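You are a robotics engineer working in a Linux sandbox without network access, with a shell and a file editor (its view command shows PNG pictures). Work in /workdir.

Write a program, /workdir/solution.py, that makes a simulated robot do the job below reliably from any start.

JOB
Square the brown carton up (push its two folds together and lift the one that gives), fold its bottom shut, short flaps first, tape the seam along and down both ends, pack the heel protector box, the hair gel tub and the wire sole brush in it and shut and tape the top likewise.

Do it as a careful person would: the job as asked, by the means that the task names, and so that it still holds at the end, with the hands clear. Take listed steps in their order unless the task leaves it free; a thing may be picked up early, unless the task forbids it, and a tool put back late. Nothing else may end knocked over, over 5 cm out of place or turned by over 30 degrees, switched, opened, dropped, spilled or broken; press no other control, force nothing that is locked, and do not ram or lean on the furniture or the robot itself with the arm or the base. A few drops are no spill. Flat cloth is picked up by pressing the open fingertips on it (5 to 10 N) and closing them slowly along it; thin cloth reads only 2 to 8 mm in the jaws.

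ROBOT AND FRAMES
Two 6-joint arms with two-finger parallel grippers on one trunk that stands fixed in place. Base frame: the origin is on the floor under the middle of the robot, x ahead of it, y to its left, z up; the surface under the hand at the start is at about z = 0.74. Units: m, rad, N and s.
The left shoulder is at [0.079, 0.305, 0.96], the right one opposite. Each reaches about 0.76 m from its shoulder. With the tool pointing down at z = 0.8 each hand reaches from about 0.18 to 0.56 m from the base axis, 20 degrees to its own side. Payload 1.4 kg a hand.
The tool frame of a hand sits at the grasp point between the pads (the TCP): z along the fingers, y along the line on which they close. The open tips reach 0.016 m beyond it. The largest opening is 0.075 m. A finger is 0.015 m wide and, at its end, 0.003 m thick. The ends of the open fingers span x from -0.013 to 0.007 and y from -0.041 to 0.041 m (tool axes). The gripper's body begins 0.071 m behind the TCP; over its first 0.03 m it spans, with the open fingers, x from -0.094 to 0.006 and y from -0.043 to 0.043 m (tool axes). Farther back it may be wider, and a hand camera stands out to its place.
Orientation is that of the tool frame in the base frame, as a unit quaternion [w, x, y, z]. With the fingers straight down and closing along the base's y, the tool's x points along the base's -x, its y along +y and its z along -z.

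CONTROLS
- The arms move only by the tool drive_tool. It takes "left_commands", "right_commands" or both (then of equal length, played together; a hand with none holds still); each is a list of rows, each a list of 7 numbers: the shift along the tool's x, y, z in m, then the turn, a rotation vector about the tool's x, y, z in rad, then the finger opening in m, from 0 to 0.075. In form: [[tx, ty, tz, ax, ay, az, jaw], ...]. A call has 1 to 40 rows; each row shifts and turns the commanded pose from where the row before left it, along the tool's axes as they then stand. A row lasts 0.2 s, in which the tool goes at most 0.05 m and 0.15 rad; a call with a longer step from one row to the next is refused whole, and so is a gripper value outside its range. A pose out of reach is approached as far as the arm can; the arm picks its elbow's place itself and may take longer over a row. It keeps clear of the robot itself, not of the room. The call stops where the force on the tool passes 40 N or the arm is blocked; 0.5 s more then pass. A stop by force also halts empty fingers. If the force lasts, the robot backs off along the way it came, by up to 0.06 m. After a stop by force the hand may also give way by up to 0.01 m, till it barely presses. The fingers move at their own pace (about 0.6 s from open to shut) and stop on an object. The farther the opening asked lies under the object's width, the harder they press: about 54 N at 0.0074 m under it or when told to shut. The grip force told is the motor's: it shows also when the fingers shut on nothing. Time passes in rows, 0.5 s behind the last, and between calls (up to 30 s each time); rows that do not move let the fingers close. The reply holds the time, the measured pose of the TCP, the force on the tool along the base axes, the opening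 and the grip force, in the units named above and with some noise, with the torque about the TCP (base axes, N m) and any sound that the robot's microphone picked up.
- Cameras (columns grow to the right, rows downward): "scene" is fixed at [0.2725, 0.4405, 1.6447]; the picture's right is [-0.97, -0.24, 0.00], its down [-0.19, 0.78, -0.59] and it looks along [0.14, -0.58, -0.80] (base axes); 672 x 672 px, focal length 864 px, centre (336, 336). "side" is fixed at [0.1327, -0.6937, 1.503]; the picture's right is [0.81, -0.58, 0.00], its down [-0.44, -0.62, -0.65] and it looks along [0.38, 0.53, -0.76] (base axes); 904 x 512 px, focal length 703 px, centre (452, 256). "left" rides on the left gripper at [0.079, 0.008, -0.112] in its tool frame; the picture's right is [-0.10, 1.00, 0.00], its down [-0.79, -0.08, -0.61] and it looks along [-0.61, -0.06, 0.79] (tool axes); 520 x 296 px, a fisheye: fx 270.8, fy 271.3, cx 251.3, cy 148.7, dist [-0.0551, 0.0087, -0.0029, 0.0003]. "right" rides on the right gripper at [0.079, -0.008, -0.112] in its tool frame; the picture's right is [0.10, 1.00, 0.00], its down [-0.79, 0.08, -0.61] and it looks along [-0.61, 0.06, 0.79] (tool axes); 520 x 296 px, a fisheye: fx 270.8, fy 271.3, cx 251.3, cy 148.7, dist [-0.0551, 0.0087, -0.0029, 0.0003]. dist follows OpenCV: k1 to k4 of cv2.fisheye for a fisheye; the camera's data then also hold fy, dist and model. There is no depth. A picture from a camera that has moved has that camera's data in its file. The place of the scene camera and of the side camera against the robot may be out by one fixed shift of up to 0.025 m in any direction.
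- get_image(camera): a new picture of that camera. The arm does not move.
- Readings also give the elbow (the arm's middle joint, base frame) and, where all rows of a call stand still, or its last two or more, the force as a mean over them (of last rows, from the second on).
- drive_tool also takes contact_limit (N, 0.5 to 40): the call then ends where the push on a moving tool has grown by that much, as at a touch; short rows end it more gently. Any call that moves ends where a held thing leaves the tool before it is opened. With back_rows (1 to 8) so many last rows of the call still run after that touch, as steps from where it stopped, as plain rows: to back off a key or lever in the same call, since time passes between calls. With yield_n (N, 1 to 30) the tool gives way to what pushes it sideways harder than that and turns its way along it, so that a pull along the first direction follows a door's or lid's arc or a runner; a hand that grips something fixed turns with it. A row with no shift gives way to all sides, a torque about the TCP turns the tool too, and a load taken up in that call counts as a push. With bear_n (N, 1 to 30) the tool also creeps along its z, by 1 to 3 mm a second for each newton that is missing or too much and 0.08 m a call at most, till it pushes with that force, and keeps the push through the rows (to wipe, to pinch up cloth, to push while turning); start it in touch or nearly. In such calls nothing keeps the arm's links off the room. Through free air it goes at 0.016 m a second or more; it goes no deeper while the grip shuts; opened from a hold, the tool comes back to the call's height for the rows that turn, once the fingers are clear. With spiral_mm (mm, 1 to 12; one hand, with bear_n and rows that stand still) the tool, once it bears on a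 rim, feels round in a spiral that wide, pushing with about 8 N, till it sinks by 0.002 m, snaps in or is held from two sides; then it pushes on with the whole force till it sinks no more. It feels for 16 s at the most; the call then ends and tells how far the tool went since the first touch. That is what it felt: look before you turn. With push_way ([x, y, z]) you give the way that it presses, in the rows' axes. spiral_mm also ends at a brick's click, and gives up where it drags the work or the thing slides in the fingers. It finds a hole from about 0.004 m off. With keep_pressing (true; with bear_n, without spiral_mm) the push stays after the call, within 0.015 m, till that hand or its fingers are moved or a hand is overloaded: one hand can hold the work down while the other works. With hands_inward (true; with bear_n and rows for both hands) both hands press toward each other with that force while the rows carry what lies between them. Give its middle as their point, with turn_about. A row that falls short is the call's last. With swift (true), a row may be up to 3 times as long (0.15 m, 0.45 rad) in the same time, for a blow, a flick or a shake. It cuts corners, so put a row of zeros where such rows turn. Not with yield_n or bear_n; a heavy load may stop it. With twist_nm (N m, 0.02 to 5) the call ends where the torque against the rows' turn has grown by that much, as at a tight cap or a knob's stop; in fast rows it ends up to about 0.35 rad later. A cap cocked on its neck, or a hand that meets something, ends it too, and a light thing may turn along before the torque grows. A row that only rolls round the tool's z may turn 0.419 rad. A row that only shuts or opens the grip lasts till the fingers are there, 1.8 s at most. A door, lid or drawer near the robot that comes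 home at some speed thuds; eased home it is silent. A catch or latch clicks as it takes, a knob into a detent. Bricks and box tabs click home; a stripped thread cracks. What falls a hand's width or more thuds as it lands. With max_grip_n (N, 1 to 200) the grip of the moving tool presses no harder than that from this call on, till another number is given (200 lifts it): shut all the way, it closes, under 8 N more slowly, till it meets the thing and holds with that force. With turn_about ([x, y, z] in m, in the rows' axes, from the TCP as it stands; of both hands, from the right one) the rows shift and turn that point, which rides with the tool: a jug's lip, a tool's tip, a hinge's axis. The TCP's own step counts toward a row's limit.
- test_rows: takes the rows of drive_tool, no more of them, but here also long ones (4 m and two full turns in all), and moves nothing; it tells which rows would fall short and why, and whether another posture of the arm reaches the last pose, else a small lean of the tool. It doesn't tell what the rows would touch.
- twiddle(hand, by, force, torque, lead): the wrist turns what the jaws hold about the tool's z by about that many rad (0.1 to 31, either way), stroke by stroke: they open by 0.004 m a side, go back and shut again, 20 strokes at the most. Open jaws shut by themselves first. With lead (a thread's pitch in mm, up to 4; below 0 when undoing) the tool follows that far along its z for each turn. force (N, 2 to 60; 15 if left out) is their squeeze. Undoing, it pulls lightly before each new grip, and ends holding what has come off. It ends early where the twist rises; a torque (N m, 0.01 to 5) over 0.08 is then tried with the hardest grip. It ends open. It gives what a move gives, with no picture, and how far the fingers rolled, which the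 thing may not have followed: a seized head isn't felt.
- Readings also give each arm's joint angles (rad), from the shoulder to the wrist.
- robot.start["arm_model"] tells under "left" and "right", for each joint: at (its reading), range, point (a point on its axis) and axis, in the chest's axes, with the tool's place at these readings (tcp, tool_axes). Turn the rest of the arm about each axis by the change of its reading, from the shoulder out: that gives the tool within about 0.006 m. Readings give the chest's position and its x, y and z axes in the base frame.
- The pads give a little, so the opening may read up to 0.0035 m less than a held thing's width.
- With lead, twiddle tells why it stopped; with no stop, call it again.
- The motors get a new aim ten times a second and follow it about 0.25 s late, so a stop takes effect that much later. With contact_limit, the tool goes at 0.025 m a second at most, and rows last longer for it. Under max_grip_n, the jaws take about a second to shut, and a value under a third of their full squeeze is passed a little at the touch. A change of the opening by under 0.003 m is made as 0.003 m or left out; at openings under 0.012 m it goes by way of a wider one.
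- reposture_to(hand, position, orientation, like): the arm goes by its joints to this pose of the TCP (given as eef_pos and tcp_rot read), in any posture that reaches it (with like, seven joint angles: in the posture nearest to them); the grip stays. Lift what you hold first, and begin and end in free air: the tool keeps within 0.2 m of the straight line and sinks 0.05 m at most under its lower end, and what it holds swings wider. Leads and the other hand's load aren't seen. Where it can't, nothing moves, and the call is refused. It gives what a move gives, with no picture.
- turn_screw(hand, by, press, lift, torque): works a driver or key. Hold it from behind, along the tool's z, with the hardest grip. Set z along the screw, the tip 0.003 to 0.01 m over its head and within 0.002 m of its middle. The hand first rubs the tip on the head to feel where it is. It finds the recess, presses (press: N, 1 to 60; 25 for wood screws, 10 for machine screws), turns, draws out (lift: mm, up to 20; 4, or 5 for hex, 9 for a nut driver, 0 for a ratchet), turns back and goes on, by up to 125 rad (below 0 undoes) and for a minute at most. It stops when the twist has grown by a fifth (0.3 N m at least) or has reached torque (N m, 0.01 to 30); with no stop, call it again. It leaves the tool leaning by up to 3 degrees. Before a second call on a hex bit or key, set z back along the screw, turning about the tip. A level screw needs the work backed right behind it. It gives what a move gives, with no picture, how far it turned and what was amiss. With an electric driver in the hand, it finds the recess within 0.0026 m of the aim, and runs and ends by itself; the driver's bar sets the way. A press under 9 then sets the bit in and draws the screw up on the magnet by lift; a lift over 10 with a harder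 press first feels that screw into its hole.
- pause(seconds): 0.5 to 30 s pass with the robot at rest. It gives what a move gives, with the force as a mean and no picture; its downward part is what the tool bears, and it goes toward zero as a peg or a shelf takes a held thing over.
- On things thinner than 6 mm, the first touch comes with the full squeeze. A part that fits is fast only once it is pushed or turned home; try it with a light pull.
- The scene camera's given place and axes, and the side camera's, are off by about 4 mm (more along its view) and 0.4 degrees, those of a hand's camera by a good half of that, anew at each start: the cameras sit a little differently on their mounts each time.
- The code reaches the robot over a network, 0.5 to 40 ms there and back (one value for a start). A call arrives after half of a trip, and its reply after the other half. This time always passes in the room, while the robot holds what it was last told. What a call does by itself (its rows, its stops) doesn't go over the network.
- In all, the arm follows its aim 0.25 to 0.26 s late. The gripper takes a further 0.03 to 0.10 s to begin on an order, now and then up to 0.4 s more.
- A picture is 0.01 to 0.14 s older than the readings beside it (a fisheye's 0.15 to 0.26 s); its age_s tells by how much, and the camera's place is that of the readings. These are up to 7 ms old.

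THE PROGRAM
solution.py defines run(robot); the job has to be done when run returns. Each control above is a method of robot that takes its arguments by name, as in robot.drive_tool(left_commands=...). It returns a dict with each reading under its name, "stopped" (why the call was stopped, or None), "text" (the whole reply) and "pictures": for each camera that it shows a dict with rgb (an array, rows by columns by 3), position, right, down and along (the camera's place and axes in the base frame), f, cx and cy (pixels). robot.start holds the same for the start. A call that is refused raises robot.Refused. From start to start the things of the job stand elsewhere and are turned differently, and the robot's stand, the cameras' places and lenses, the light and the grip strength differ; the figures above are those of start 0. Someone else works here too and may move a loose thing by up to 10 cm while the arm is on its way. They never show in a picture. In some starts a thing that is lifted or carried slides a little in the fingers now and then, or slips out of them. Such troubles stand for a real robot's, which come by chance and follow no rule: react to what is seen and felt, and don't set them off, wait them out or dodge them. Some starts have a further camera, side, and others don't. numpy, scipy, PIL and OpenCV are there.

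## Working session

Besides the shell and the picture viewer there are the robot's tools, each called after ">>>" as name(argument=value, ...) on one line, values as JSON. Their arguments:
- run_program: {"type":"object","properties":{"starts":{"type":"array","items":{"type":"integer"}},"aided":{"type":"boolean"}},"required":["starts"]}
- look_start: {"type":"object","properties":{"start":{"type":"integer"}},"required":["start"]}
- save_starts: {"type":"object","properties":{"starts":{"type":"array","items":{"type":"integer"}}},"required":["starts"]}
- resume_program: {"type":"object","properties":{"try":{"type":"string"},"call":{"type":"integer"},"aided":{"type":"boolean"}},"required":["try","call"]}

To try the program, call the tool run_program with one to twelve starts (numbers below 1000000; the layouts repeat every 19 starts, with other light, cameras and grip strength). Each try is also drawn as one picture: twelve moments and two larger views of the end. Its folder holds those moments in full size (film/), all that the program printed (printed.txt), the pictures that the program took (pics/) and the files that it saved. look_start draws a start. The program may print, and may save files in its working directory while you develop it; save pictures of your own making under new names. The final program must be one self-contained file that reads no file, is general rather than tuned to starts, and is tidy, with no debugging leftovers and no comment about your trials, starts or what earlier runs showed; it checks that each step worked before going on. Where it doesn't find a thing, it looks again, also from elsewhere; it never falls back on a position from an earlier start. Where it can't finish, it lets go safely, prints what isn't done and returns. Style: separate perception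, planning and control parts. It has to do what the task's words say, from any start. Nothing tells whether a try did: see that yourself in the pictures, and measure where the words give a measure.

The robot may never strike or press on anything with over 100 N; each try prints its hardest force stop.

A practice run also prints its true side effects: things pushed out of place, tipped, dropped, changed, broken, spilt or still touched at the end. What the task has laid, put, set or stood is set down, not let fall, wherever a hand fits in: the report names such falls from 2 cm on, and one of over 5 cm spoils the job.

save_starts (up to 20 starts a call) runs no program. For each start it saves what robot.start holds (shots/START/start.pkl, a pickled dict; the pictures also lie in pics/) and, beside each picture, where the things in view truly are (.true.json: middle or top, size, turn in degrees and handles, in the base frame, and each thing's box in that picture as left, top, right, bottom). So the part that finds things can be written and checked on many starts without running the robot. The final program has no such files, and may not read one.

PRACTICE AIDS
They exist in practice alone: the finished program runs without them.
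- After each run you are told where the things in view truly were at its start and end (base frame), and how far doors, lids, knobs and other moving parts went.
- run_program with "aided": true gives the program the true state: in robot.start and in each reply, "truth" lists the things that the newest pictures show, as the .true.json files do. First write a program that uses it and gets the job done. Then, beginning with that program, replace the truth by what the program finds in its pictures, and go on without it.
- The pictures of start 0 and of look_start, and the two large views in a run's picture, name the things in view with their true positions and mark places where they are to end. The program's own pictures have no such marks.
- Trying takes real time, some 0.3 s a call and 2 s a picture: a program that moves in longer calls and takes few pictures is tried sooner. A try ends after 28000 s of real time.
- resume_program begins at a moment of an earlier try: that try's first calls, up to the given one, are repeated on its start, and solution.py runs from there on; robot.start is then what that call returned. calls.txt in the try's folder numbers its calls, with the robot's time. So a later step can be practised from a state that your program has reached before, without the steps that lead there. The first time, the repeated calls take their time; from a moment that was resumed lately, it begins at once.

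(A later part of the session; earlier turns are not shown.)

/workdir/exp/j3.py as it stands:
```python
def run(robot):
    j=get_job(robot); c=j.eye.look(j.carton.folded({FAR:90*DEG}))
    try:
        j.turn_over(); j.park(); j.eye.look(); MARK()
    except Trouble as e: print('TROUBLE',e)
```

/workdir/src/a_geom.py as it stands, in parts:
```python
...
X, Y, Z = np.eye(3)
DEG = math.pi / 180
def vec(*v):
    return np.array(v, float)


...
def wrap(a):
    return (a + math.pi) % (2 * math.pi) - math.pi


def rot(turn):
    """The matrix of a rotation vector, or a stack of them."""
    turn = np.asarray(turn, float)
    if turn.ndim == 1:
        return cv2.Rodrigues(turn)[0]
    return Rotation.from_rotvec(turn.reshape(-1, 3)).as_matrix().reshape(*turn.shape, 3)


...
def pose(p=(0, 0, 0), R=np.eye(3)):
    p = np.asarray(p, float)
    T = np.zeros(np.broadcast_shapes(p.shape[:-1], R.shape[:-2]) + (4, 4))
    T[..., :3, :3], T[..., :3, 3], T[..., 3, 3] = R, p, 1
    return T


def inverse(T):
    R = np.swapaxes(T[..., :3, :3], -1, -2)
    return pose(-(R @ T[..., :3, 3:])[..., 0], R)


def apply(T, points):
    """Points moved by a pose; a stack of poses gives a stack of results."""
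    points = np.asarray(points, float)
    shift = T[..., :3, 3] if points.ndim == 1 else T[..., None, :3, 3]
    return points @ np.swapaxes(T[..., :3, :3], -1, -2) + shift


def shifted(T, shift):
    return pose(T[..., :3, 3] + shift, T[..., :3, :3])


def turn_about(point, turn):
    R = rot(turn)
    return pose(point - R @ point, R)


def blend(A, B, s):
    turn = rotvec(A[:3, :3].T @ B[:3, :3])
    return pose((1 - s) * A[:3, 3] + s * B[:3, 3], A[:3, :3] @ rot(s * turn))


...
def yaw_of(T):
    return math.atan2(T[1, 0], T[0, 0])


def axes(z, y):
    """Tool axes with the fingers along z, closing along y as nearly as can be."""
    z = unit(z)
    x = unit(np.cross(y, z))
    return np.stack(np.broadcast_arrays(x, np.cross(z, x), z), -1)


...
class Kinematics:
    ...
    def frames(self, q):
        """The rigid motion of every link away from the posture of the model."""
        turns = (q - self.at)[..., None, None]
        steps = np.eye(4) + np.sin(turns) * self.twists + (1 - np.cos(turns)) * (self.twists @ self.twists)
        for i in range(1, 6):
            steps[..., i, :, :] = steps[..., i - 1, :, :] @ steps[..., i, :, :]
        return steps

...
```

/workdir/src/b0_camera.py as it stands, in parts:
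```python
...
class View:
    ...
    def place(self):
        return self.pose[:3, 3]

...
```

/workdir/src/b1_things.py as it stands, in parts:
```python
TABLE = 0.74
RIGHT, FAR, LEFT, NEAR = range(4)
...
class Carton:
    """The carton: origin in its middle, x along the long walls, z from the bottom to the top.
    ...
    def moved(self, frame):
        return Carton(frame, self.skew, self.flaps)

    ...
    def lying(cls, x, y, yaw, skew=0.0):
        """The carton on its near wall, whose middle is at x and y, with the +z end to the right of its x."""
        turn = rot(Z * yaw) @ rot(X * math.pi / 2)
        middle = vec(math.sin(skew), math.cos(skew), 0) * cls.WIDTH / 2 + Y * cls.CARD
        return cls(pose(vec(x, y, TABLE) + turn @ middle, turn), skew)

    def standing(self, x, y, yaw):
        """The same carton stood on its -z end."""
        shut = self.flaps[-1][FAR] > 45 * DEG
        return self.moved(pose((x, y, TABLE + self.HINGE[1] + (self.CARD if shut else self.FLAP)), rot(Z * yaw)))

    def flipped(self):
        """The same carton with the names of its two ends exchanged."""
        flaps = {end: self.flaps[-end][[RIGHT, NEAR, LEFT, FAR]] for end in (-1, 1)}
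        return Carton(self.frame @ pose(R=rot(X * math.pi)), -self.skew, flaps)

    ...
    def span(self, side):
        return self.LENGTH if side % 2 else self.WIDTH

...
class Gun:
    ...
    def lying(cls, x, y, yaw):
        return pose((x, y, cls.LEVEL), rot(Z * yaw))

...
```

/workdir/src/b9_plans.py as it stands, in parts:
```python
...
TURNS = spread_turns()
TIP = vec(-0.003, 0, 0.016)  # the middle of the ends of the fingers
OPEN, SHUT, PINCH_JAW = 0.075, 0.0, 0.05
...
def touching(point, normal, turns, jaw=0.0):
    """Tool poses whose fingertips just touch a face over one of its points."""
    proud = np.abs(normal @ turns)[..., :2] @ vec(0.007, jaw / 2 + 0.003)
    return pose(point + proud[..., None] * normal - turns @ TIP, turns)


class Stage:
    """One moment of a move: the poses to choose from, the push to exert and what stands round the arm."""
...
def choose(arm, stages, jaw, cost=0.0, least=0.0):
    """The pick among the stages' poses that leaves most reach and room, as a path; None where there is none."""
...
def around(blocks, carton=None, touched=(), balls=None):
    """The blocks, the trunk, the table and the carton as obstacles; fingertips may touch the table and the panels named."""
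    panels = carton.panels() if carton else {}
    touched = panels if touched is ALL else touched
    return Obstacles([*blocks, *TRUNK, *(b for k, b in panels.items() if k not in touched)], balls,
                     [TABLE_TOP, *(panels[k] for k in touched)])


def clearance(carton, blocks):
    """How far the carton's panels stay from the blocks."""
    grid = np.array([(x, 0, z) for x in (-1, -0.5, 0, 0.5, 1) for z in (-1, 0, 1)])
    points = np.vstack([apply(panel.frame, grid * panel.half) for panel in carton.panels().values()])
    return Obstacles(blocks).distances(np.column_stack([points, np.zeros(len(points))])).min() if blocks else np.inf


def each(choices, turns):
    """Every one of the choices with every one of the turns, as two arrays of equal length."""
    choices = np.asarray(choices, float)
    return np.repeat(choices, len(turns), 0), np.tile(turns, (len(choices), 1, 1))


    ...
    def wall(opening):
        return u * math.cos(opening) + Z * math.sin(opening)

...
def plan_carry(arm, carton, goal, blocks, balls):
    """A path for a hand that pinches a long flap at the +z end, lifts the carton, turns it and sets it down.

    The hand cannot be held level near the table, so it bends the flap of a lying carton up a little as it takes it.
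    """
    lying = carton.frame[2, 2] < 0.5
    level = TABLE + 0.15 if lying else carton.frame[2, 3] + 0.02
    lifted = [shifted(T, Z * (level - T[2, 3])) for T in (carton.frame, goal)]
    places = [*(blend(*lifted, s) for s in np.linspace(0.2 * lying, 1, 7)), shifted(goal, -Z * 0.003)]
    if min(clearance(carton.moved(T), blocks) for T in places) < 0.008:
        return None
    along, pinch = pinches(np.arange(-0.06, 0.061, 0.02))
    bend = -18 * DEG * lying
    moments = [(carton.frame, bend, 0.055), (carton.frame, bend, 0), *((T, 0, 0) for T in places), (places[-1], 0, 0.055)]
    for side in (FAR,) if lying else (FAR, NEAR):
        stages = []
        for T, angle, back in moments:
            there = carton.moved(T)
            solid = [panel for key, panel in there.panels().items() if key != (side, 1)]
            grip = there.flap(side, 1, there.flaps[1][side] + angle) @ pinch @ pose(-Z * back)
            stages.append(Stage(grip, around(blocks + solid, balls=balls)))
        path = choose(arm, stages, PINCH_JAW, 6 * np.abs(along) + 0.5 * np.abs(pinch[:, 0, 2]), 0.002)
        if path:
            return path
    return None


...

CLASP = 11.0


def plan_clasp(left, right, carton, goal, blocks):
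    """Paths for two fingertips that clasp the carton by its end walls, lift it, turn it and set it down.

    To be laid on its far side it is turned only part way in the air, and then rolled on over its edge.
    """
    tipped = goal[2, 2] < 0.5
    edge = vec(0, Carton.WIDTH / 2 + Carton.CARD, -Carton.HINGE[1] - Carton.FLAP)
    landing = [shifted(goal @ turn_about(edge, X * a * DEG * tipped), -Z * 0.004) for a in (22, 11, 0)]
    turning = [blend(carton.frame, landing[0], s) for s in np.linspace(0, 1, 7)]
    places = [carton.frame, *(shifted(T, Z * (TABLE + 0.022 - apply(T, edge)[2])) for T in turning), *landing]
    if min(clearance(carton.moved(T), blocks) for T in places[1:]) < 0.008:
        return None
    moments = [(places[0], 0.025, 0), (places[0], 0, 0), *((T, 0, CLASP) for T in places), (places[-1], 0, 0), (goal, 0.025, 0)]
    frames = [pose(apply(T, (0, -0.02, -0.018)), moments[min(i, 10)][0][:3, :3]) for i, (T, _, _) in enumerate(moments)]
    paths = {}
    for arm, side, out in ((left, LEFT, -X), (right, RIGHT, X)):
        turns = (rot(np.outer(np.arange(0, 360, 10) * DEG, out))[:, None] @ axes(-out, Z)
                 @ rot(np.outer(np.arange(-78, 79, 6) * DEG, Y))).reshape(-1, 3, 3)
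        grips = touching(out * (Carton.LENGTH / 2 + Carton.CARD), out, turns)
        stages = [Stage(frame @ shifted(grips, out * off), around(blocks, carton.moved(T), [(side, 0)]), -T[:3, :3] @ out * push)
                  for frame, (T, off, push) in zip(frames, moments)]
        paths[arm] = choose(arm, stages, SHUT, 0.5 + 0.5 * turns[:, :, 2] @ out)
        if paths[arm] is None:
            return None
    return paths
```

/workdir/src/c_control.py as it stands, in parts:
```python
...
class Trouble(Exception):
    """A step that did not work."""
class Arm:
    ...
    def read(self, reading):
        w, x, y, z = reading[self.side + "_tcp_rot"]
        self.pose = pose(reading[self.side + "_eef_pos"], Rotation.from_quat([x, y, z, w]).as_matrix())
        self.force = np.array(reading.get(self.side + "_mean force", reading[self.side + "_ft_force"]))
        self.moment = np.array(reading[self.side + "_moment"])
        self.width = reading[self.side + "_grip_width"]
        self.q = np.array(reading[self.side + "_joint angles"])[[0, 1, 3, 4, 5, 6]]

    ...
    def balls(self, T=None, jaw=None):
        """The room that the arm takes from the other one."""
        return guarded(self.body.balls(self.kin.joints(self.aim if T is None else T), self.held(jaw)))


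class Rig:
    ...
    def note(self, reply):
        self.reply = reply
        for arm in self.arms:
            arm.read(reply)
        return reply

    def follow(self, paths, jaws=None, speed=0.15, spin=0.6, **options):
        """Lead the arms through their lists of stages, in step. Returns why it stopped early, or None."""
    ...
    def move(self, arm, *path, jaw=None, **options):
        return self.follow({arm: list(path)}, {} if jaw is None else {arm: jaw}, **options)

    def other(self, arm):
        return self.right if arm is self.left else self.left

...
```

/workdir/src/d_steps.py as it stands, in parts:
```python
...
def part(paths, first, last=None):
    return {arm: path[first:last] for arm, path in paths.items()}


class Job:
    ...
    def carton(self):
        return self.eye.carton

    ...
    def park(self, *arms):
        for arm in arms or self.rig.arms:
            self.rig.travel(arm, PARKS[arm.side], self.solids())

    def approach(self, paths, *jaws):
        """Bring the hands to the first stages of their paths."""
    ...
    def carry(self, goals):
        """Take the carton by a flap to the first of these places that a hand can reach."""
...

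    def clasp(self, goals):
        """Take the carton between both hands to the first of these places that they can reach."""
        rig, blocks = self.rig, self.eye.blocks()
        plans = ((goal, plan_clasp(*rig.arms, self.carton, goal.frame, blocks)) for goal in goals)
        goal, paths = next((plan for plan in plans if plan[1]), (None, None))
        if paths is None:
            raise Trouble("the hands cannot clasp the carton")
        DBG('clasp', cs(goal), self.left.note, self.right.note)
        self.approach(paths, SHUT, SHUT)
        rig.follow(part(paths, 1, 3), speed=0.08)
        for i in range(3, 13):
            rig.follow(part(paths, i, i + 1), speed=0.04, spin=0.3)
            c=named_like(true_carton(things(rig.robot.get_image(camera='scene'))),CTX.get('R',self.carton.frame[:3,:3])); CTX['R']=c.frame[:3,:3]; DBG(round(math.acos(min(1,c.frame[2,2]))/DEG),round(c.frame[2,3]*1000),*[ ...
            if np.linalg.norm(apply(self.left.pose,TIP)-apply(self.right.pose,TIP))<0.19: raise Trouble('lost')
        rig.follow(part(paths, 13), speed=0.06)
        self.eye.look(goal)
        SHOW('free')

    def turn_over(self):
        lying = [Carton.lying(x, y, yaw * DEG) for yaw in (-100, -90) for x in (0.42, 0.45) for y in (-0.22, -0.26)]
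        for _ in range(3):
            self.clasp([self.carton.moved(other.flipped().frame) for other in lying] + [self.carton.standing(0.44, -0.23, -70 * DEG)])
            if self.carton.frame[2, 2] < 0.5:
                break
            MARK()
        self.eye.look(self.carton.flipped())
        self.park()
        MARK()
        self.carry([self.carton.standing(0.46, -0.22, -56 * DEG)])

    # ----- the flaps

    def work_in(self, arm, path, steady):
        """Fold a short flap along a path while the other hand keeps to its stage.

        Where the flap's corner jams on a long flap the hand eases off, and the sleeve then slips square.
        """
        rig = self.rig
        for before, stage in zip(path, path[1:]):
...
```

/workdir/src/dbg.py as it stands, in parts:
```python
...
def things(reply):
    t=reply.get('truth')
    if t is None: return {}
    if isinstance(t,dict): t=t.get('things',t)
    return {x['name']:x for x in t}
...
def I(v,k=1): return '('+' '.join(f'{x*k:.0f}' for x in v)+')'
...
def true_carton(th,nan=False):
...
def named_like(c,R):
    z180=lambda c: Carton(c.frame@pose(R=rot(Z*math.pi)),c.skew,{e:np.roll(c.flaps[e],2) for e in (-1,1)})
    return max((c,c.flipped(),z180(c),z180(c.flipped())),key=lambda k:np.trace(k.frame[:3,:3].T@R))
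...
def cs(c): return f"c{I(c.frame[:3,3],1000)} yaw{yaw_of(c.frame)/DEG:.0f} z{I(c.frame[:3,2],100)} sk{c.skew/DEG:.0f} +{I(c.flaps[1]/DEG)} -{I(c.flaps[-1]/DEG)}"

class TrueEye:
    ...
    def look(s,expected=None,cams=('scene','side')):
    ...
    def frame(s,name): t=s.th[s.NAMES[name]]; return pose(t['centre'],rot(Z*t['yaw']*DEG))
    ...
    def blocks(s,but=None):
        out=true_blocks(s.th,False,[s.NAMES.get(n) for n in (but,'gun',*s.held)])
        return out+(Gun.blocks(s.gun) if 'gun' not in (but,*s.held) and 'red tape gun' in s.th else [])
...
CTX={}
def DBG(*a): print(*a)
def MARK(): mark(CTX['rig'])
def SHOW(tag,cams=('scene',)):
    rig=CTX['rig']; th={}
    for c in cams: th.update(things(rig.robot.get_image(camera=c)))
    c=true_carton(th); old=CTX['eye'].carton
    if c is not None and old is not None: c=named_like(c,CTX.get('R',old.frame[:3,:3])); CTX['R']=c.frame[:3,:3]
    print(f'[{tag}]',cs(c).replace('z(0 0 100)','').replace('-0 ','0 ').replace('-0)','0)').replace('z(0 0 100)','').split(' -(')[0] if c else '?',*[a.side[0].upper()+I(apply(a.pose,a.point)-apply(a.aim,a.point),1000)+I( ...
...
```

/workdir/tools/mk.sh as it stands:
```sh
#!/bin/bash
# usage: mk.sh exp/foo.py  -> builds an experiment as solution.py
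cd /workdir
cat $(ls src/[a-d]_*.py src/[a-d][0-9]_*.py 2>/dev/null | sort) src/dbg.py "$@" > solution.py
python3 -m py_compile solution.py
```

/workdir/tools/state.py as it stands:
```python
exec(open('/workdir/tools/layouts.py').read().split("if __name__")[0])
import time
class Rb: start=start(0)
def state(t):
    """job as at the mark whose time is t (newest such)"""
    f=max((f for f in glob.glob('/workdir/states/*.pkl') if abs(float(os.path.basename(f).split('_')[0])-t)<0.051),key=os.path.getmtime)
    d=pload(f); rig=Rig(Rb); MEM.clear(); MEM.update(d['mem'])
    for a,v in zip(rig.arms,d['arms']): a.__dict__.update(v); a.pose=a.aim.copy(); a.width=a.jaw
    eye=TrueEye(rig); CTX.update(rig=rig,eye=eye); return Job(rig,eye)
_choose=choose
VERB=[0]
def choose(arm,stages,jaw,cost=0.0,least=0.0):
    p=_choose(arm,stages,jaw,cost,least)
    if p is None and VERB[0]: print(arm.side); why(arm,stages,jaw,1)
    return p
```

```bash
cd /workdir && python3 - <<'EOF'
s=open('src/b9_plans.py').read()
i=s.index('CLASP = 11.0')
s=s[:i]+'''def plan_clasp(left, right, carton, goal, blocks):
    """Paths for two hands that clasp the standing carton by its end walls, lift it, turn it and set it down.

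    Only the pads grip the card. So each hand is open across a near corner, with the end of its outer pad on the wall.
    """
    edge = vec(0, Carton.WIDTH / 2 + Carton.CARD, -Carton.HINGE[1] - Carton.FLAP)
    turning = [blend(carton.frame, goal, s) for s in np.linspace(0, 1, 7)]
    places = [carton.frame, *(shifted(T, Z * (TABLE + 0.02 - apply(T, edge)[2])) for T in turning), shifted(goal, -Z * 0.004)]
    if min(clearance(carton.moved(T), blocks) for T in places[1:]) < 0.008:
        return None
    moments = [(places[0], 0.018, 0), (places[0], 0, 0), *((T, 0, 9) for T in places), (places[-1], 0, 0), (goal, 0.018, 0)]
    paths = {}
    for arm, side, out in ((left, LEFT, -X), (right, RIGHT, X)):
        turns = np.array([rot(out * spin) @ axes(-out, Z) @ rot(X * slant) @ rot(Y * cant) for spin in np.arange(0, 360, 10) * DEG
                          for slant in np.array([-54, -46, -38, -30, 30, 38, 46, 54]) * DEG for cant in np.arange(-16, 17, 8) * DEG])
        normal = out @ turns
        pad = TIP + np.sign(normal[:, 1:2]) * Y * OPEN / 2 - np.sign(normal[:, :1]) * X * 0.007
        grips = pose(out * (Carton.LENGTH / 2 + Carton.CARD) - Y * 0.038 - (turns @ pad[..., None])[..., 0], turns)
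        stages = [Stage(T @ shifted(grips, out * off), around(blocks, carton.moved(T), [(side, 0)]), -T[:3, :3] @ out * push)
                  for T, off, push in moments]
        paths[arm] = choose(arm, stages, OPEN, np.abs(normal[:, 0]), 0.004)
        if paths[arm] is None:
            return None
    return paths
'''
open('src/b9_plans.py','w').write(s)
EOF
cat > tmp/t3.py <<'EOF'
exec(open('/workdir/tools/state.py').read())
j=state(331.1) if glob.glob('/workdir/states/331.1_*') else state(330.9); c=j.carton; b=j.eye.blocks(); L,R=j.rig.arms
print(cs(c))
for x,y,yaw in ((0.44,-0.18,-33),(0.44,-0.21,-45),(0.44,-0.21,-56),(0.46,-0.23,-65),(0.42,-0.22,-50)):
    c0=c.standing(x,y,yaw*DEG); print(x,y,yaw,end=': ')
    t=time.time()
    for gy in (-100,-90,-75,-60):
      for gx in (0.42,0.45):
        g=Carton.lying(gx,-0.22,gy*DEG).flipped().frame
        L.note=R.note=None
        p=plan_clasp(L,R,c0,g,b)
        print((gy,gx),(L.note[:2],R.note[:2]) if p else '-',end=' ')
    print(round(time.time()-t,1))
EOF
python3 tmp/t3.py
```

```text
c(441 -178 854) yaw-33 z(0 0 100) sk0 +(90 0 92 90) -(0 0 0 0)
0.44 -0.18 -33: (-100, 0.42) - (-100, 0.45) - (-90, 0.42) - (-90, 0.45) - (-75, 0.42) - (-75, 0.45) - (-60, 0.42) - (-60, 0.45) - 2.0
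0.44 -0.21 -45: (-100, 0.42) - (-100, 0.45) - (-90, 0.42) - (-90, 0.45) - (-75, 0.42) - (-75, 0.45) - (-60, 0.42) - (-60, 0.45) - 2.0
0.44 -0.21 -56: (-100, 0.42) - (-100, 0.45) - (-90, 0.42) - (-90, 0.45) - (-75, 0.42) - (-75, 0.45) - (-60, 0.42) - (-60, 0.45) - 2.0
0.46 -0.23 -65: (-100, 0.42) - (-100, 0.45) - (-90, 0.42) ((0.43, 0.0219), (0.05, 0.0134)) (-90, 0.45) - (-75, 0.42) - (-75, 0.45) - (-60, 0.42) - (-60, 0.45) - 2.0
0.42 -0.22 -50: (-100, 0.42) - (-100, 0.45) - (-90, 0.42) - (-90, 0.45) - (-75, 0.42) - (-75, 0.45) - (-60, 0.42) - (-60, 0.45) - 1.8
```

```bash
cd /workdir && cat > tmp/t3.py <<'EOF'
exec(open('/workdir/tools/state.py').read())
j=state(331.1) if glob.glob('/workdir/states/331.1_*') else state(330.9); c=j.carton; b=j.eye.blocks(); L,R=j.rig.arms
VERB[0]=1
for x,y,yaw in ((0.44,-0.21,-56),(0.44,-0.23,-75),(0.44,-0.23,-90)):
    c0=c.standing(x,y,yaw*DEG); print(x,y,yaw,end=': ')
    for gy,gx in ((-100,0.42),(-90,0.42),(-75,0.42)):
        g=Carton.lying(gx,-0.22,gy*DEG).flipped().frame
        L.note=R.note=None
        p=plan_clasp(L,R,c0,g,b)
        print((gy,gx),(L.note[:2],R.note[:2]) if p else '-')
EOF
python3 tmp/t3.py
```

```text
0.44 -0.21 -56: left
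 z (89 -43 -14) x (-13 6 -99) rooms (-6 -5 -5 4 -0 22 22 22 22 22 22 22 33) ball,block 11 8 (-6)
(-100, 0.42) -
right
no reach; best -0.04070514887724119 [0.46, 0.54, 0.44, 0.43, 0.44, 0.46, 0.41, 0.47, 0.6, 0.72, 0.73, 0.86, 0.8]
(-90, 0.42) -
right
no reach; best -0.2480577260236303 [0.46, 0.54, 0.44, 0.43, 0.4, 0.4, 0.43, 0.4, 0.49, 0.59, 0.64, 0.76, 0.71]
(-75, 0.42) -
0.44 -0.23 -75: left
 z (70 -70 -14) x (-10 10 -99) rooms (-2 -1 -1 19 22 22 22 22 22 22 22 22 33) ball,block 7 8 (-2)
(-100, 0.42) -
right
no reach; best 0.02943169730852105 [0.66, 0.68, 0.56, 0.56, 0.54, 0.52, 0.56, 0.6, 0.66, 0.72, 0.73, 0.86, 0.8]
(-90, 0.42) -
right
no reach; best -0.07330318735761354 [0.66, 0.68, 0.56, 0.56, 0.5, 0.54, 0.5, 0.54, 0.58, 0.59, 0.64, 0.76, 0.71]
(-75, 0.42) -
0.44 -0.23 -90: (-100, 0.42) ((0.1, 0.017), (0.08, 0.0177))
right
no reach; best 0.025973149795390116 [0.79, 0.8, 0.72, 0.67, 0.67, 0.66, 0.64, 0.68, 0.7, 0.72, 0.73, 0.86, 0.8]
(-90, 0.42) -
right
no reach; best -0.22723506234594493 [0.79, 0.8, 0.72, 0.67, 0.66, 0.63, 0.65, 0.61, 0.62, 0.59, 0.64, 0.76, 0.71]
(-75, 0.42) -
```

```bash
cd /workdir && python3 - <<'EOF'
s=open('src/b9_plans.py').read()
i=s.index('def plan_clasp')
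s=s[:i]+'''def plan_clasp(left, right, carton, goal, blocks):
    """Paths for two hands that clasp the standing carton by its end walls, lift it, turn it and set it down.

    Only the pads grip the card, so each hand is open across a near corner, with the end of its outer pad on the wall.
    To be laid on its far side the carton is turned only part way in the air, and then rolled on over its edge.
    """
    edge = vec(0, Carton.WIDTH / 2 + Carton.CARD, -Carton.HINGE[1] - Carton.FLAP)
    rolls = np.array([28, 19, 10, 0]) * DEG * (goal[2, 2] < 0.5)
    landing = [shifted(goal @ turn_about(edge, X * a), -Z * 0.004) for a in rolls]
    turning = [blend(carton.frame, landing[0], s) for s in np.linspace(0, 1, 6)]
    places = [carton.frame, *(shifted(T, Z * (TABLE + 0.018 - apply(T, edge)[2])) for T in turning), *landing]
    if min(clearance(carton.moved(T), blocks) for T in places[1:]) < 0.008:
        return None
    moments = [(places[0], 0.018, 0), (places[0], 0, 0), *((T, 0, 9) for T in places), (places[-1], 0, 0), (goal, 0.018, 0)]
    spin, sign, first, last, cant = (a.reshape(-1, 1) for a in np.meshgrid(
        np.arange(0, 360, 10) * DEG, (1, -1), *[np.array([28, 40, 52]) * DEG] * 2, np.arange(-16, 17, 8) * DEG))
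    pad = TIP - sign * Y * OPEN / 2 - np.sign(cant) * X * 0.007
    paths = {}
    for arm, side, out in ((left, LEFT, -X), (right, RIGHT, X)):
        stages = []
        for i, (T, off, push) in enumerate(moments):
            slant = sign * (last + (first - last) * np.interp(i, (3, 8), (1, 0)))
            turns = moments[min(i, 9)][0][:3, :3] @ rot(spin * out) @ axes(-out, Z) @ rot(-slant * -X) @ rot(cant * Y)
            spot = apply(T, out * (Carton.LENGTH / 2 + Carton.CARD + off) - Y * 0.038)
            stages.append(Stage(pose(spot - (turns @ pad[..., None])[..., 0], turns),
                                around(blocks, carton.moved(T), [(side, 0)]), -T[:3, :3] @ out * push))
        paths[arm] = choose(arm, stages, OPEN, (np.abs(cant) + 0.3 * np.abs(first - last))[:, 0], 0.004)
        if paths[arm] is None:
            return None
    return paths
'''.replace('-slant * -X','slant * X')
open('src/b9_plans.py','w').write(s)
EOF
cat > tmp/t3.py <<'EOF'
exec(open('/workdir/tools/state.py').read())
j=state(331.1) if glob.glob('/workdir/states/331.1_*') else state(330.9); c=j.carton; b=j.eye.blocks(); L,R=j.rig.arms
T=axes(-X,Z)@rot(X*0.5)@rot(Y*0.2); print(X@T)
for x,y,yaw in ((0.44,-0.18,-33),(0.44,-0.21,-45),(0.44,-0.21,-56),(0.46,-0.23,-65),(0.42,-0.22,-50),(0.44,-0.23,-80)):
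    c0=c.standing(x,y,yaw*DEG); print(x,y,yaw,end=': ')
    t=time.time()
    for gy in (-100,-90,-75):
      for gx in (0.42,0.45):
        g=Carton.lying(gx,-0.22,gy*DEG).flipped().frame
        L.note=R.note=None
        p=plan_clasp(L,R,c0,g,b)
        print((gy,gx),(L.note[:2],R.note[:2]) if p else 'R' if R.note or (L.note and L.note[1]>0.004) else 'L',end=' ')
    print(round(time.time()-t,1))
EOF
python3 tmp/t3.py
```

```text
[ 0.1743 -0.4794 -0.8601]
0.44 -0.18 -33: (-100, 0.42) R (-100, 0.45) R (-90, 0.42) R (-90, 0.45) R (-75, 0.42) R (-75, 0.45) R 1.7
0.44 -0.21 -45: (-100, 0.42) R (-100, 0.45) R (-90, 0.42) R (-90, 0.45) R (-75, 0.42) R (-75, 0.45) R 1.9
0.44 -0.21 -56: (-100, 0.42) ((0.16, 0.0087), (0.16, 0.0151)) (-100, 0.45) ((0.09, 0.0084), (0.16, 0.0151)) (-90, 0.42) ((0.36, 0.0126), (0.12, 0.0151)) (-90, 0.45) ((0.25, 0.0126), (0.09, 0.0151)) (-75, 0.42) R (-75, 0.45) R 1.9
0.46 -0.23 -65: (-100, 0.42) ((0.4, 0.0212), (0.32, 0.0151)) (-100, 0.45) ((0.4, 0.0212), (0.31, 0.0151)) (-90, 0.42) ((0.4, 0.0192), (0.22, 0.0126)) (-90, 0.45) ((0.4, 0.0212), (0.22, 0.0126)) (-75, 0.42) ((0.53, 0.0167), (0.11, 0.0112)) (-75, 0.45) ((0.4, 0.0192), (0.08, 0.0112)) 1.8
0.42 -0.22 -50: (-100, 0.42) R (-100, 0.45) L (-90, 0.42) R (-90, 0.45) R (-75, 0.42) R (-75, 0.45) R 1.9
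0.44 -0.23 -80: (-100, 0.42) ((0.46, 0.022), (0.19, 0.0191)) (-100, 0.45) ((0.44, 0.022), (0.19, 0.0191)) (-90, 0.42) ((0.3, 0.0219), (0.09, 0.0191)) (-90, 0.45) ((0.3, 0.0219), (0.08, 0.0191)) (-75, 0.42) ((0.46, 0.022), (0.07, 0.0073)) (-75, 0.45) ((0.3, 0.0219), (0.07, 0.0073)) 1.7
```

```bash
cd /workdir && python3 - <<'EOF'
s=open('src/d_steps.py').read()
s=s.replace("self.approach(paths, SHUT, SHUT)\n        rig.follow(part(paths, 1, 3), speed=0.08)","self.approach(paths, OPEN, OPEN)\n        rig.follow(part(paths, 1, 3), speed=0.08)")
s=s.replace("""*[I(apply(inverse(c.frame),apply(a.pose,TIP)),1000) for a in rig.arms])
            if np.linalg.norm(apply(self.left.pose,TIP)-apply(self.right.pose,TIP))<0.19: raise Trouble('lost')""","""*[I(max((apply(inverse(c.frame),apply(a.pose,TIP+Y*s*OPEN/2)) for s in (1,-1)),key=lambda p:abs(p[0])),1000) for a in rig.arms])""")
s=s.replace("[self.carton.standing(0.44, -0.23, -70 * DEG)]","[self.carton.standing(0.46, -0.23, -70 * DEG)]")
open('src/d_steps.py','w').write(s)
EOF
cat > tmp/t3.py <<'EOF'
exec(open('/workdir/tools/state.py').read())
j=state(331.1) if glob.glob('/workdir/states/331.1_*') else state(330.9); c=j.carton; b=j.eye.blocks(); L,R=j.rig.arms
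for x,y,yaw in ((0.441,-0.178,-33),(0.44,-0.21,-45),(0.42,-0.22,-50)):
    c0=c.standing(x,y,yaw*DEG)
    p=plan_clasp(L,R,c0,c.standing(0.46,-0.23,-70*DEG).frame,b); print(bool(p),L.note,R.note)
EOF
python3 tmp/t3.py; tools/mk.sh exp/j3.py
```

```text
False (0.33, 0.0137, 0.0146) (0.5, 0.044, 0.044)
False (0.33, 0.0137, 0.0146) (0.5, 0.044, 0.044)
True (0.4, 0.0137, 0.0146) (0.11, 0.0153, 0.0158)
```

```bash
cd /workdir && sed -i 's/Carton.CARD + off) - Y \* 0.038)/Carton.CARD + off) + vec(0, -0.037, 0.02))/' src/b9_plans.py && cat > tmp/t3.py <<'EOF'
exec(open('/workdir/tools/state.py').read())
j=state(331.1) if glob.glob('/workdir/states/331.1_*') else state(330.9); c=j.carton; b=j.eye.blocks(); L,R=j.rig.arms
for x,y,yaw in ((0.441,-0.178,-33),(0.44,-0.21,-45),(0.42,-0.22,-50)):
    c0=c.standing(x,y,yaw*DEG)
    p=plan_clasp(L,R,c0,c.standing(0.46,-0.23,-70*DEG).frame,b); print(bool(p),L.note,R.note)
for x,y,yaw in ((0.44,-0.21,-45),(0.44,-0.21,-56),(0.46,-0.23,-65),(0.42,-0.22,-50),(0.44,-0.23,-80)):
    c0=c.standing(x,y,yaw*DEG); print(x,y,yaw,end=': ')
    for gy in (-100,-90):
      for gx in (0.42,0.45):
        g=Carton.lying(gx,-0.22,gy*DEG).flipped().frame
        L.note=R.note=None
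        p=plan_clasp(L,R,c0,g,b)
        print((gy,gx),(L.note[:2],R.note[:2]) if p else 'R' if R.note or (L.note and L.note[1]>0.004) else 'L',end=' ')
    print()
EOF
python3 tmp/t3.py; tools/mk.sh exp/j3.py
```

```text
False (0.72, 0.0198, 0.0219) (0.5, 0.044, 0.044)
False (0.72, 0.0198, 0.0219) (0.5, 0.044, 0.044)
True (0.72, 0.0198, 0.0219) (0.05, 0.016, 0.016)
0.44 -0.21 -45: (-100, 0.42) R (-100, 0.45) R (-90, 0.42) R (-90, 0.45) R 
0.44 -0.21 -56: (-100, 0.42) ((0.13, 0.0174), (0.1, 0.0141)) (-100, 0.45) ((0.07, 0.017), (0.1, 0.0141)) (-90, 0.42) ((0.25, 0.0198), (0.08, 0.0141)) (-90, 0.45) ((0.2, 0.0198), (0.06, 0.0118)) 
0.46 -0.23 -65: (-100, 0.42) ((0.46, 0.0206), (0.28, 0.0141)) (-100, 0.45) ((0.46, 0.0206), (0.26, 0.0141)) (-90, 0.42) ((0.46, 0.0206), (0.22, 0.0116)) (-90, 0.45) ((0.46, 0.0206), (0.22, 0.0116)) 
0.42 -0.22 -50: (-100, 0.42) R (-100, 0.45) R (-90, 0.42) R (-90, 0.45) R 
0.44 -0.23 -80: (-100, 0.42) ((0.37, 0.0206), (0.19, 0.0198)) (-100, 0.45) ((0.37, 0.0206), (0.19, 0.0198)) (-90, 0.42) ((0.58, 0.0202), (0.06, 0.0198)) (-90, 0.45) ((0.53, 0.0205), (0.17, 0.0116)) 
```

```bash
cd /workdir && cat > tmp/t3.py <<'EOF'
exec(open('/workdir/tools/state.py').read())
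import inspect
src=open('/workdir/src/b9_plans.py').read(); src=src[src.index('def plan_clasp'):]
src=src.replace("((left, LEFT, -X), (right, RIGHT, X))","((left, FAR, Y), (right, NEAR, -Y))").replace("out * (Carton.LENGTH / 2 + Carton.CARD + off) + vec(0, -0.037, 0.02)","out * (Carton.WIDTH / 2 + Carton.CARD + off) + vec(SX, 0, 0.022)")
exec(src)
j=state(331.1) if glob.glob('/workdir/states/331.1_*') else state(330.9); c=j.carton; b=j.eye.blocks(); L,R=j.rig.arms
for SX in (0,-0.04):
  for x,y,yaw in ((0.441,-0.178,-33),(0.44,-0.21,-45),(0.42,-0.22,-50)):
    c0=c.standing(x,y,yaw*DEG); print(SX,x,y,yaw,end=': ')
    for gy in (-60,-65,-70):
        L.note=R.note=None
        p=plan_clasp(L,R,c0,c.standing(0.46,-0.23,gy*DEG).frame,b); print(gy,(L.note[:2],R.note[:2]) if p else 'R' if R.note or (L.note and L.note[1]>0.004) else 'L',end=' ')
    print()
EOF
python3 tmp/t3.py
```

```text
0 0.441 -0.178 -33: -60 L -65 L -70 L 
0 0.44 -0.21 -45: -60 L -65 L -70 L 
0 0.42 -0.22 -50: -60 L -65 L -70 L 
-0.04 0.441 -0.178 -33: -60 ((0.1, 0.0043), (0.35, 0.0182)) -65 L -70 L 
-0.04 0.44 -0.21 -45: -60 ((0.1, 0.0043), (0.33, 0.0183)) -65 L -70 L 
-0.04 0.42 -0.22 -50: -60 ((0.1, 0.0043), (0.34, 0.0183)) -65 L -70 L 
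```

```bash
cd /workdir && python3 - <<'EOF'
s=open('src/b9_plans.py').read()
i=s.index('def plan_clasp')
s=s[:i]+'''def plan_nudge(left, right, carton, goal, blocks):
    """Paths for two fingertips that turn the standing carton on the table, by opposite ends of its long walls."""
    places = [blend(carton.frame, goal, s) for s in np.linspace(0, 1, 5)]
    if min(clearance(carton.moved(T), blocks) for T in places[1:]) < 0.008:
        return None
    sense = np.sign(wrap(yaw_of(goal) - yaw_of(carton.frame)))
    moments = [(places[0], 0.018, 0.05), (places[0], 0.018, 0), *((T, 0, 0) for T in places), (goal, 0.018, 0), (goal, 0.018, 0.05)]
    paths = {}
    for arm, end in ((left, -1), (right, 1)):
        side, out = (NEAR, -Y) if end * sense > 0 else (FAR, Y)
        spot = vec(0.075 * end, 0, 0.015) + out * (Carton.WIDTH / 2 + Carton.CARD)
        stages = [Stage(touching(apply(T, spot + out * off + Z * up), T[:3, :3] @ out, TURNS), around(blocks, carton.moved(T), [(side, 0)]))
                  for T, off, up in moments]
        facing = np.min([-TURNS[:, :, 2] @ T[:3, :3] @ out for T in places], 0)
        paths[arm] = choose(arm, stages, SHUT, np.where(facing > 0.1, 0.5 - 0.5 * facing, np.inf), 0.002)
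        if paths[arm] is None:
            return None
    return paths


'''+s[i:]
s=s.replace('''    rolls = np.array([28, 19, 10, 0]) * DEG * (goal[2, 2] < 0.5)
    landing = [shifted(goal @ turn_about(edge, X * a), -Z * 0.004) for a in rolls]''','''    landing = [shifted(goal @ turn_about(edge, X * a * DEG), -Z * 0.004) for a in (28, 19, 10, 0)]''')
s=s.replace('''clasp the standing carton by its end walls, lift it, turn it and set it down.''','''clasp the standing carton by its end walls and lay it on its far side.''').replace("To be laid on its far side the carton is turned","The carton is turned")
s=s.replace("vec(0, -0.037, 0.02)","vec(0, -0.037, 0.008)")
open('src/b9_plans.py','w').write(s)
EOF
cat > tmp/t3.py <<'EOF'
exec(open('/workdir/tools/state.py').read())
j=state(331.1) if glob.glob('/workdir/states/331.1_*') else state(330.9); c=j.carton; b=j.eye.blocks(); L,R=j.rig.arms
for x,y,yaw in ((0.441,-0.178,-33),(0.44,-0.21,-45),(0.42,-0.22,-50),(0.47,-0.2,-50),(0.45,-0.22,-75)):
    c0=c.standing(x,y,yaw*DEG)
    for gy in (-72,-56):
        p=plan_nudge(L,R,c0,c.standing(x,y,gy*DEG).frame,b); print(x,y,yaw,gy,bool(p),L.note,R.note)
for yaw in (-60,-70,-80):
  for x in (0.41,0.44,0.47,0.5):
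    print(yaw,x,end=': ')
    for y in (-0.16,-0.2,-0.24,-0.28):
        c0=c.standing(x,y,yaw*DEG); L.note=R.note=None
        p=plan_clasp(L,R,c0,Carton.lying(0.42,-0.22,-100*DEG).flipped().frame,b)
        print(y,(L.note[0],R.note[0]) if p else 'R' if R.note or (L.note and L.note[1]>0.004) else 'L',end=' ')
    print()
EOF
python3 tmp/t3.py
```

```text
0.441 -0.178 -33 -72 False (0.31, 0.0204, 0.0321) (0.5, 0.044, 0.044)
0.441 -0.178 -33 -56 False (0.31, 0.0204, 0.0321) (0.5, 0.044, 0.044)
0.44 -0.21 -45 -72 False (0.56, 0.0159, 0.016) (0.5, 0.044, 0.044)
0.44 -0.21 -45 -56 False (0.56, 0.0159, 0.016) (0.12, -0.03, -0.0199)
0.42 -0.22 -50 -72 False (0.37, 0.0162, 0.0162) (0.12, -0.03, -0.0199)
0.42 -0.22 -50 -56 False (0.37, 0.0162, 0.0162) (0.29, -0.0216, -0.0175)
0.47 -0.2 -50 -72 False (0.35, 0.0176, 0.0176) (0.29, -0.0216, -0.0175)
0.47 -0.2 -50 -56 False (0.35, 0.0176, 0.0176) (0.08, -0.03, -0.0216)
0.45 -0.22 -75 -72 True (0.28, 0.0138, 0.0138) (0.33, 0.0204, 0.0221)
0.45 -0.22 -75 -56 True (0.28, 0.0138, 0.0138) (0.33, 0.0204, 0.0221)
-60 0.41: -0.16 (0.15, 0.3) -0.2 (0.15, 0.3) -0.24 (0.15, 0.14) -0.28 R 
-60 0.44: -0.16 (0.15, 0.3) -0.2 (0.15, 0.3) -0.24 (0.15, 0.14) -0.28 R 
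-60 0.47: -0.16 (0.31, 0.3) -0.2 (0.41, 0.3) -0.24 (0.51, 0.13) -0.28 R 
-60 0.5: -0.16 (0.48, 0.29) -0.2 (0.44, 0.3) -0.24 (0.53, 0.15) -0.28 R 
-70 0.41: -0.16 (0.15, 0.19) -0.2 (0.15, 0.3) -0.24 (0.15, 0.3) -0.28 (0.15, 0.21) 
-70 0.44: -0.16 (0.28, 0.16) -0.2 (0.37, 0.16) -0.24 (0.47, 0.3) -0.28 (0.57, 0.27) 
-70 0.47: -0.16 (0.41, 0.14) -0.2 (0.48, 0.12) -0.24 (0.42, 0.3) -0.28 (0.52, 0.3) 
-70 0.5: -0.16 (0.45, 0.13) -0.2 (0.52, 0.16) -0.24 (0.46, 0.3) -0.28 (0.42, 0.3) 
-80 0.41: -0.16 (0.31, 0.19) -0.2 (0.29, 0.17) -0.24 (0.38, 0.19) -0.28 (0.47, 0.3) 
-80 0.44: -0.16 (0.37, 0.19) -0.2 (0.43, 0.13) -0.24 (0.51, 0.13) -0.28 (0.44, 0.3) 
-80 0.47: -0.16 (0.43, 0.13) -0.2 (0.48, 0.19) -0.24 (0.4, 0.17) -0.28 (0.48, 0.29) 
-80 0.5: -0.16 (0.31, 0.15) -0.2 (0.53, 0.19) -0.24 (0.53, 0.14) -0.28 (0.53, 0.11) 
```

```bash
cd /workdir && python3 - <<'EOF'
s=open('src/b9_plans.py').read()
i=s.index('def plan_nudge'); k=s.index('def plan_clasp')
s=s[:i]+'''def pushed(carton, side, aside, distance):
    """The standing carton after a push on a wall, so far from the wall's middle along its x."""
    wall = carton.wall(side)
    swing = -aside / 0.0078
    turn = swing * distance / (1 + abs(swing * aside))
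    pivot = carton.frame[:3, 3] + wall[:3, 0] / swing
    return carton.moved(turn_about(pivot, Z * turn) @ carton.frame)


def plan_nudge(arm, carton, side, aside, distance, blocks, balls):
    """A path for a fingertip that gives that push."""
    states = [pushed(carton, side, aside, d) for d in np.linspace(0, distance, 5)]
    if min(clearance(state, blocks) for state in states[1:]) < 0.008:
        return None
    moments = [(states[0], 0.025), (states[0], 0.012), *((state, 0) for state in states), (states[-1], 0.025)]
    stages = [Stage(touching(apply(state.wall(side), (aside, Carton.CARD + off, -0.01)), state.wall(side)[:3, 1], TURNS),
                    around(blocks, state, [(side, 0)], balls)) for state, off in moments]
    return choose(arm, stages, SHUT, 1 + TURNS[:, :, 2] @ states[2].wall(side)[:3, 1], 0.004)


'''+s[k:]
open('src/b9_plans.py','w').write(s)
EOF
cat > tmp/t3.py <<'EOF'
exec(open('/workdir/tools/state.py').read())
j=state(331.1) if glob.glob('/workdir/states/331.1_*') else state(330.9); c=j.carton; b=j.eye.blocks(); L,R=j.rig.arms
c0=c.standing(0.441,-0.178,-33*DEG)
for side in (LEFT,NEAR,RIGHT):
    print(side,I(c0.frame[:3,:3].T@c0.wall(side)[:3,0]))
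    for aside in (-0.05,0.05):
        g=pushed(c0,side,aside,0.06); print(aside,cs(g)[:26],[bool(plan_nudge(a,c0,side,aside,0.06,b,j.rig.other(a).balls())) and a.note for a in (L,R)])
EOF
python3 tmp/t3.py
```

```text
2 (0 1 0)
-0.05 c(482 -197 854) yaw-16 z(0 [(0.55, 0.0139, 0.0164), (0.49, 0.0142, 0.0152)]
0.05 c(475 -208 854) yaw-50 z(0 [False, False]
3 (-1 0 0)
-0.05 c(460 -137 854) yaw-16 z(0 [False, False]
0.05 c(471 -144 854) yaw-50 z(0 [False, False]
0 (-0 -1 0)
-0.05 c(400 -159 854) yaw-16 z(0 [False, False]
0.05 c(407 -148 854) yaw-50 z(0 [False, False]
```

```bash
cd /workdir && cat >> tmp/t3.py <<'EOF'
print([round(clearance(pushed(c0,LEFT,0.05,d),b),4) for d in np.linspace(0,0.06,5)])
VERB[0]=1
plan_nudge(L,c0,LEFT,0.05,0.06,b,R.balls())
plan_nudge(L,c0,NEAR,0.05,0.06,b,R.balls())
EOF
python3 tmp/t3.py | tail -5
```

```text
0.05 c(471 -144 854) yaw-50 z(0 [False, False]
0 (-0 -1 0)
-0.05 c(400 -159 854) yaw-16 z(0 [False, False]
0.05 c(407 -148 854) yaw-50 z(0 [False, False]
[np.float64(0.0008), np.float64(0.0074), np.float64(0.0152), np.float64(0.0241), np.float64(0.0341)]
```

```bash
cd /workdir && python3 - <<'EOF'
s=open('src/b9_plans.py').read()
s=s.replace('''def each(choices''','''def passes(carton, frames, blocks):
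    """Whether the carton keeps clear of the blocks on its way through the frames."""
    return min(clearance(carton.moved(T), blocks) for T in frames) >= min(0.008, clearance(carton, blocks) - 0.001)


def each(choices''')
s=s.replace("if min(clearance(carton.moved(T), blocks) for T in places) < 0.008:","if not passes(carton, places, blocks):")
s=s.replace("if min(clearance(carton.moved(T), blocks) for T in places[1:]) < 0.008:","if not passes(carton, places, blocks):")
s=s.replace("if min(clearance(state, blocks) for state in states[1:]) < 0.008:","if not passes(carton, [state.frame for state in states], blocks):")
s=s.replace('''def plan_nudge(''','''def pushes_toward(carton, x, y, yaw):
    """The pushes that bring the standing carton nearer to a place, the best first."""
    def amiss(state):
        return math.dist(state.frame[:2, 3], (x, y)) + 0.2 * abs(wrap(yaw_of(state.frame) - yaw))

    pushes = [(side, share * carton.span(side), distance) for side in (LEFT, NEAR, RIGHT)
              for share in (-0.37, -0.15, 0.15, 0.37) for distance in np.arange(0.015, 0.11, 0.015)]
    rated = sorted((amiss(pushed(carton, *push)), push) for push in pushes)
    return [push for left_over, push in rated if left_over < amiss(carton)]


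def plan_nudge(''')
s=s.replace('"""A path for a fingertip that gives that push."""','"""A path for a fingertip that gives such a push."""')
open('src/b9_plans.py','w').write(s)
s=open('src/d_steps.py').read()
i=s.index('    def clasp(self'); k=s.index('    # ----- the flaps')
s=s[:i]+'''    def nudge(self, place):
        """Push the standing carton nearer to a place."""
        rig, blocks = self.rig, self.eye.blocks()
        plans = ((arm, push, plan_nudge(arm, self.carton, *push, blocks, rig.other(arm).balls()))
                 for push in pushes_toward(self.carton, *place) for arm in rig.arms)
        arm, push, path = next((plan for plan in plans if plan[2]), (None, None, None))
        if path is None:
            raise Trouble("no hand can push the carton on")
        DBG('nudge', arm.side, push, cs(pushed(self.carton, *push)))
        self.approach({arm: path}, SHUT)
        rig.move(arm, *path[1:], speed=0.05)
        self.park(arm)
        self.eye.look(pushed(self.carton, *push))
        SHOW('nudged')

    def tip_over(self):
        """Lay the standing carton on its far side, or else push it to where that can be done."""
        rig, blocks = self.rig, self.eye.blocks()
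        goals = [self.carton.moved(Carton.lying(x, y, yaw * DEG).flipped().frame)
                 for yaw in (-100, -90) for x in (0.42, 0.45) for y in (-0.22, -0.26)]
        plans = ((goal, plan_clasp(*rig.arms, self.carton, goal.frame, blocks)) for goal in goals)
        goal, paths = next((plan for plan in plans if plan[1]), (None, None))
        if paths is None:
            return self.nudge((0.46, -0.22, -70 * DEG))
        DBG('clasp', cs(goal), self.left.note, self.right.note)
        self.approach(paths, OPEN, OPEN)
        rig.follow(part(paths, 1, 3), speed=0.08)
        for i in range(3, 13):
            rig.follow(part(paths, i, i + 1), speed=0.06, spin=0.4)
            c=named_like(true_carton(things(rig.robot.get_image(camera='scene'))),CTX.get('R',self.carton.frame[:3,:3])); CTX['R']=c.frame[:3,:3]; DBG(round(math.acos(min(1,c.frame[2,2]))/DEG),round(c.frame[2,3]*1000),*[I(max((apply(inverse(c.frame),apply(a.pose,TIP+Y*s*OPEN/2)) for s in (1,-1)),key=lambda p:abs(p[0])),1000) for a in rig.arms])
        rig.follow(part(paths, 13), speed=0.06)
        self.park()
        self.eye.look(goal)
        SHOW('free')

    def turn_over(self):
        for _ in range(4):
            self.tip_over()
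            MARK()
            if self.carton.frame[2, 2] < 0.5:
                break
        self.eye.look(self.carton.flipped())
        self.carry([self.carton.standing(0.46, -0.22, -56 * DEG)])

'''+s[k:]
open('src/d_steps.py','w').write(s)
EOF
cat > tmp/t3.py <<'EOF'
exec(open('/workdir/tools/state.py').read())
j=state(331.1) if glob.glob('/workdir/states/331.1_*') else state(330.9); c=j.carton; b=j.eye.blocks(); L,R=j.rig.arms
for push in pushes_toward(c,0.46,-0.22,-70*DEG)[:3]:
    g=pushed(c,*push); print(push,cs(g)[:26],[bool(plan_nudge(a,c,*push,b,j.rig.other(a).balls())) and a.note for a in (L,R)], bool(plan_clasp(L,R,g,Carton.lying(0.42,-0.22,-100*DEG).flipped().frame,b)))
EOF
python3 tmp/t3.py; tools/mk.sh exp/j3.py
```

```text
(2, 0.048100000000000004, np.float64(0.105)) c(495 -237 854) yaw-62 z(0 [(0.68, 0.0146, 0.0172), (0.44, 0.0152, 0.0171)] True
(2, 0.048100000000000004, np.float64(0.09)) c(489 -227 854) yaw-58 z(0 [(0.68, 0.0146, 0.0172), (0.44, 0.0152, 0.0171)] True
(2, 0.048100000000000004, np.float64(0.075)) c(483 -218 854) yaw-54 z(0 [(0.68, 0.0146, 0.0172), (0.44, 0.0152, 0.0172)] True
```

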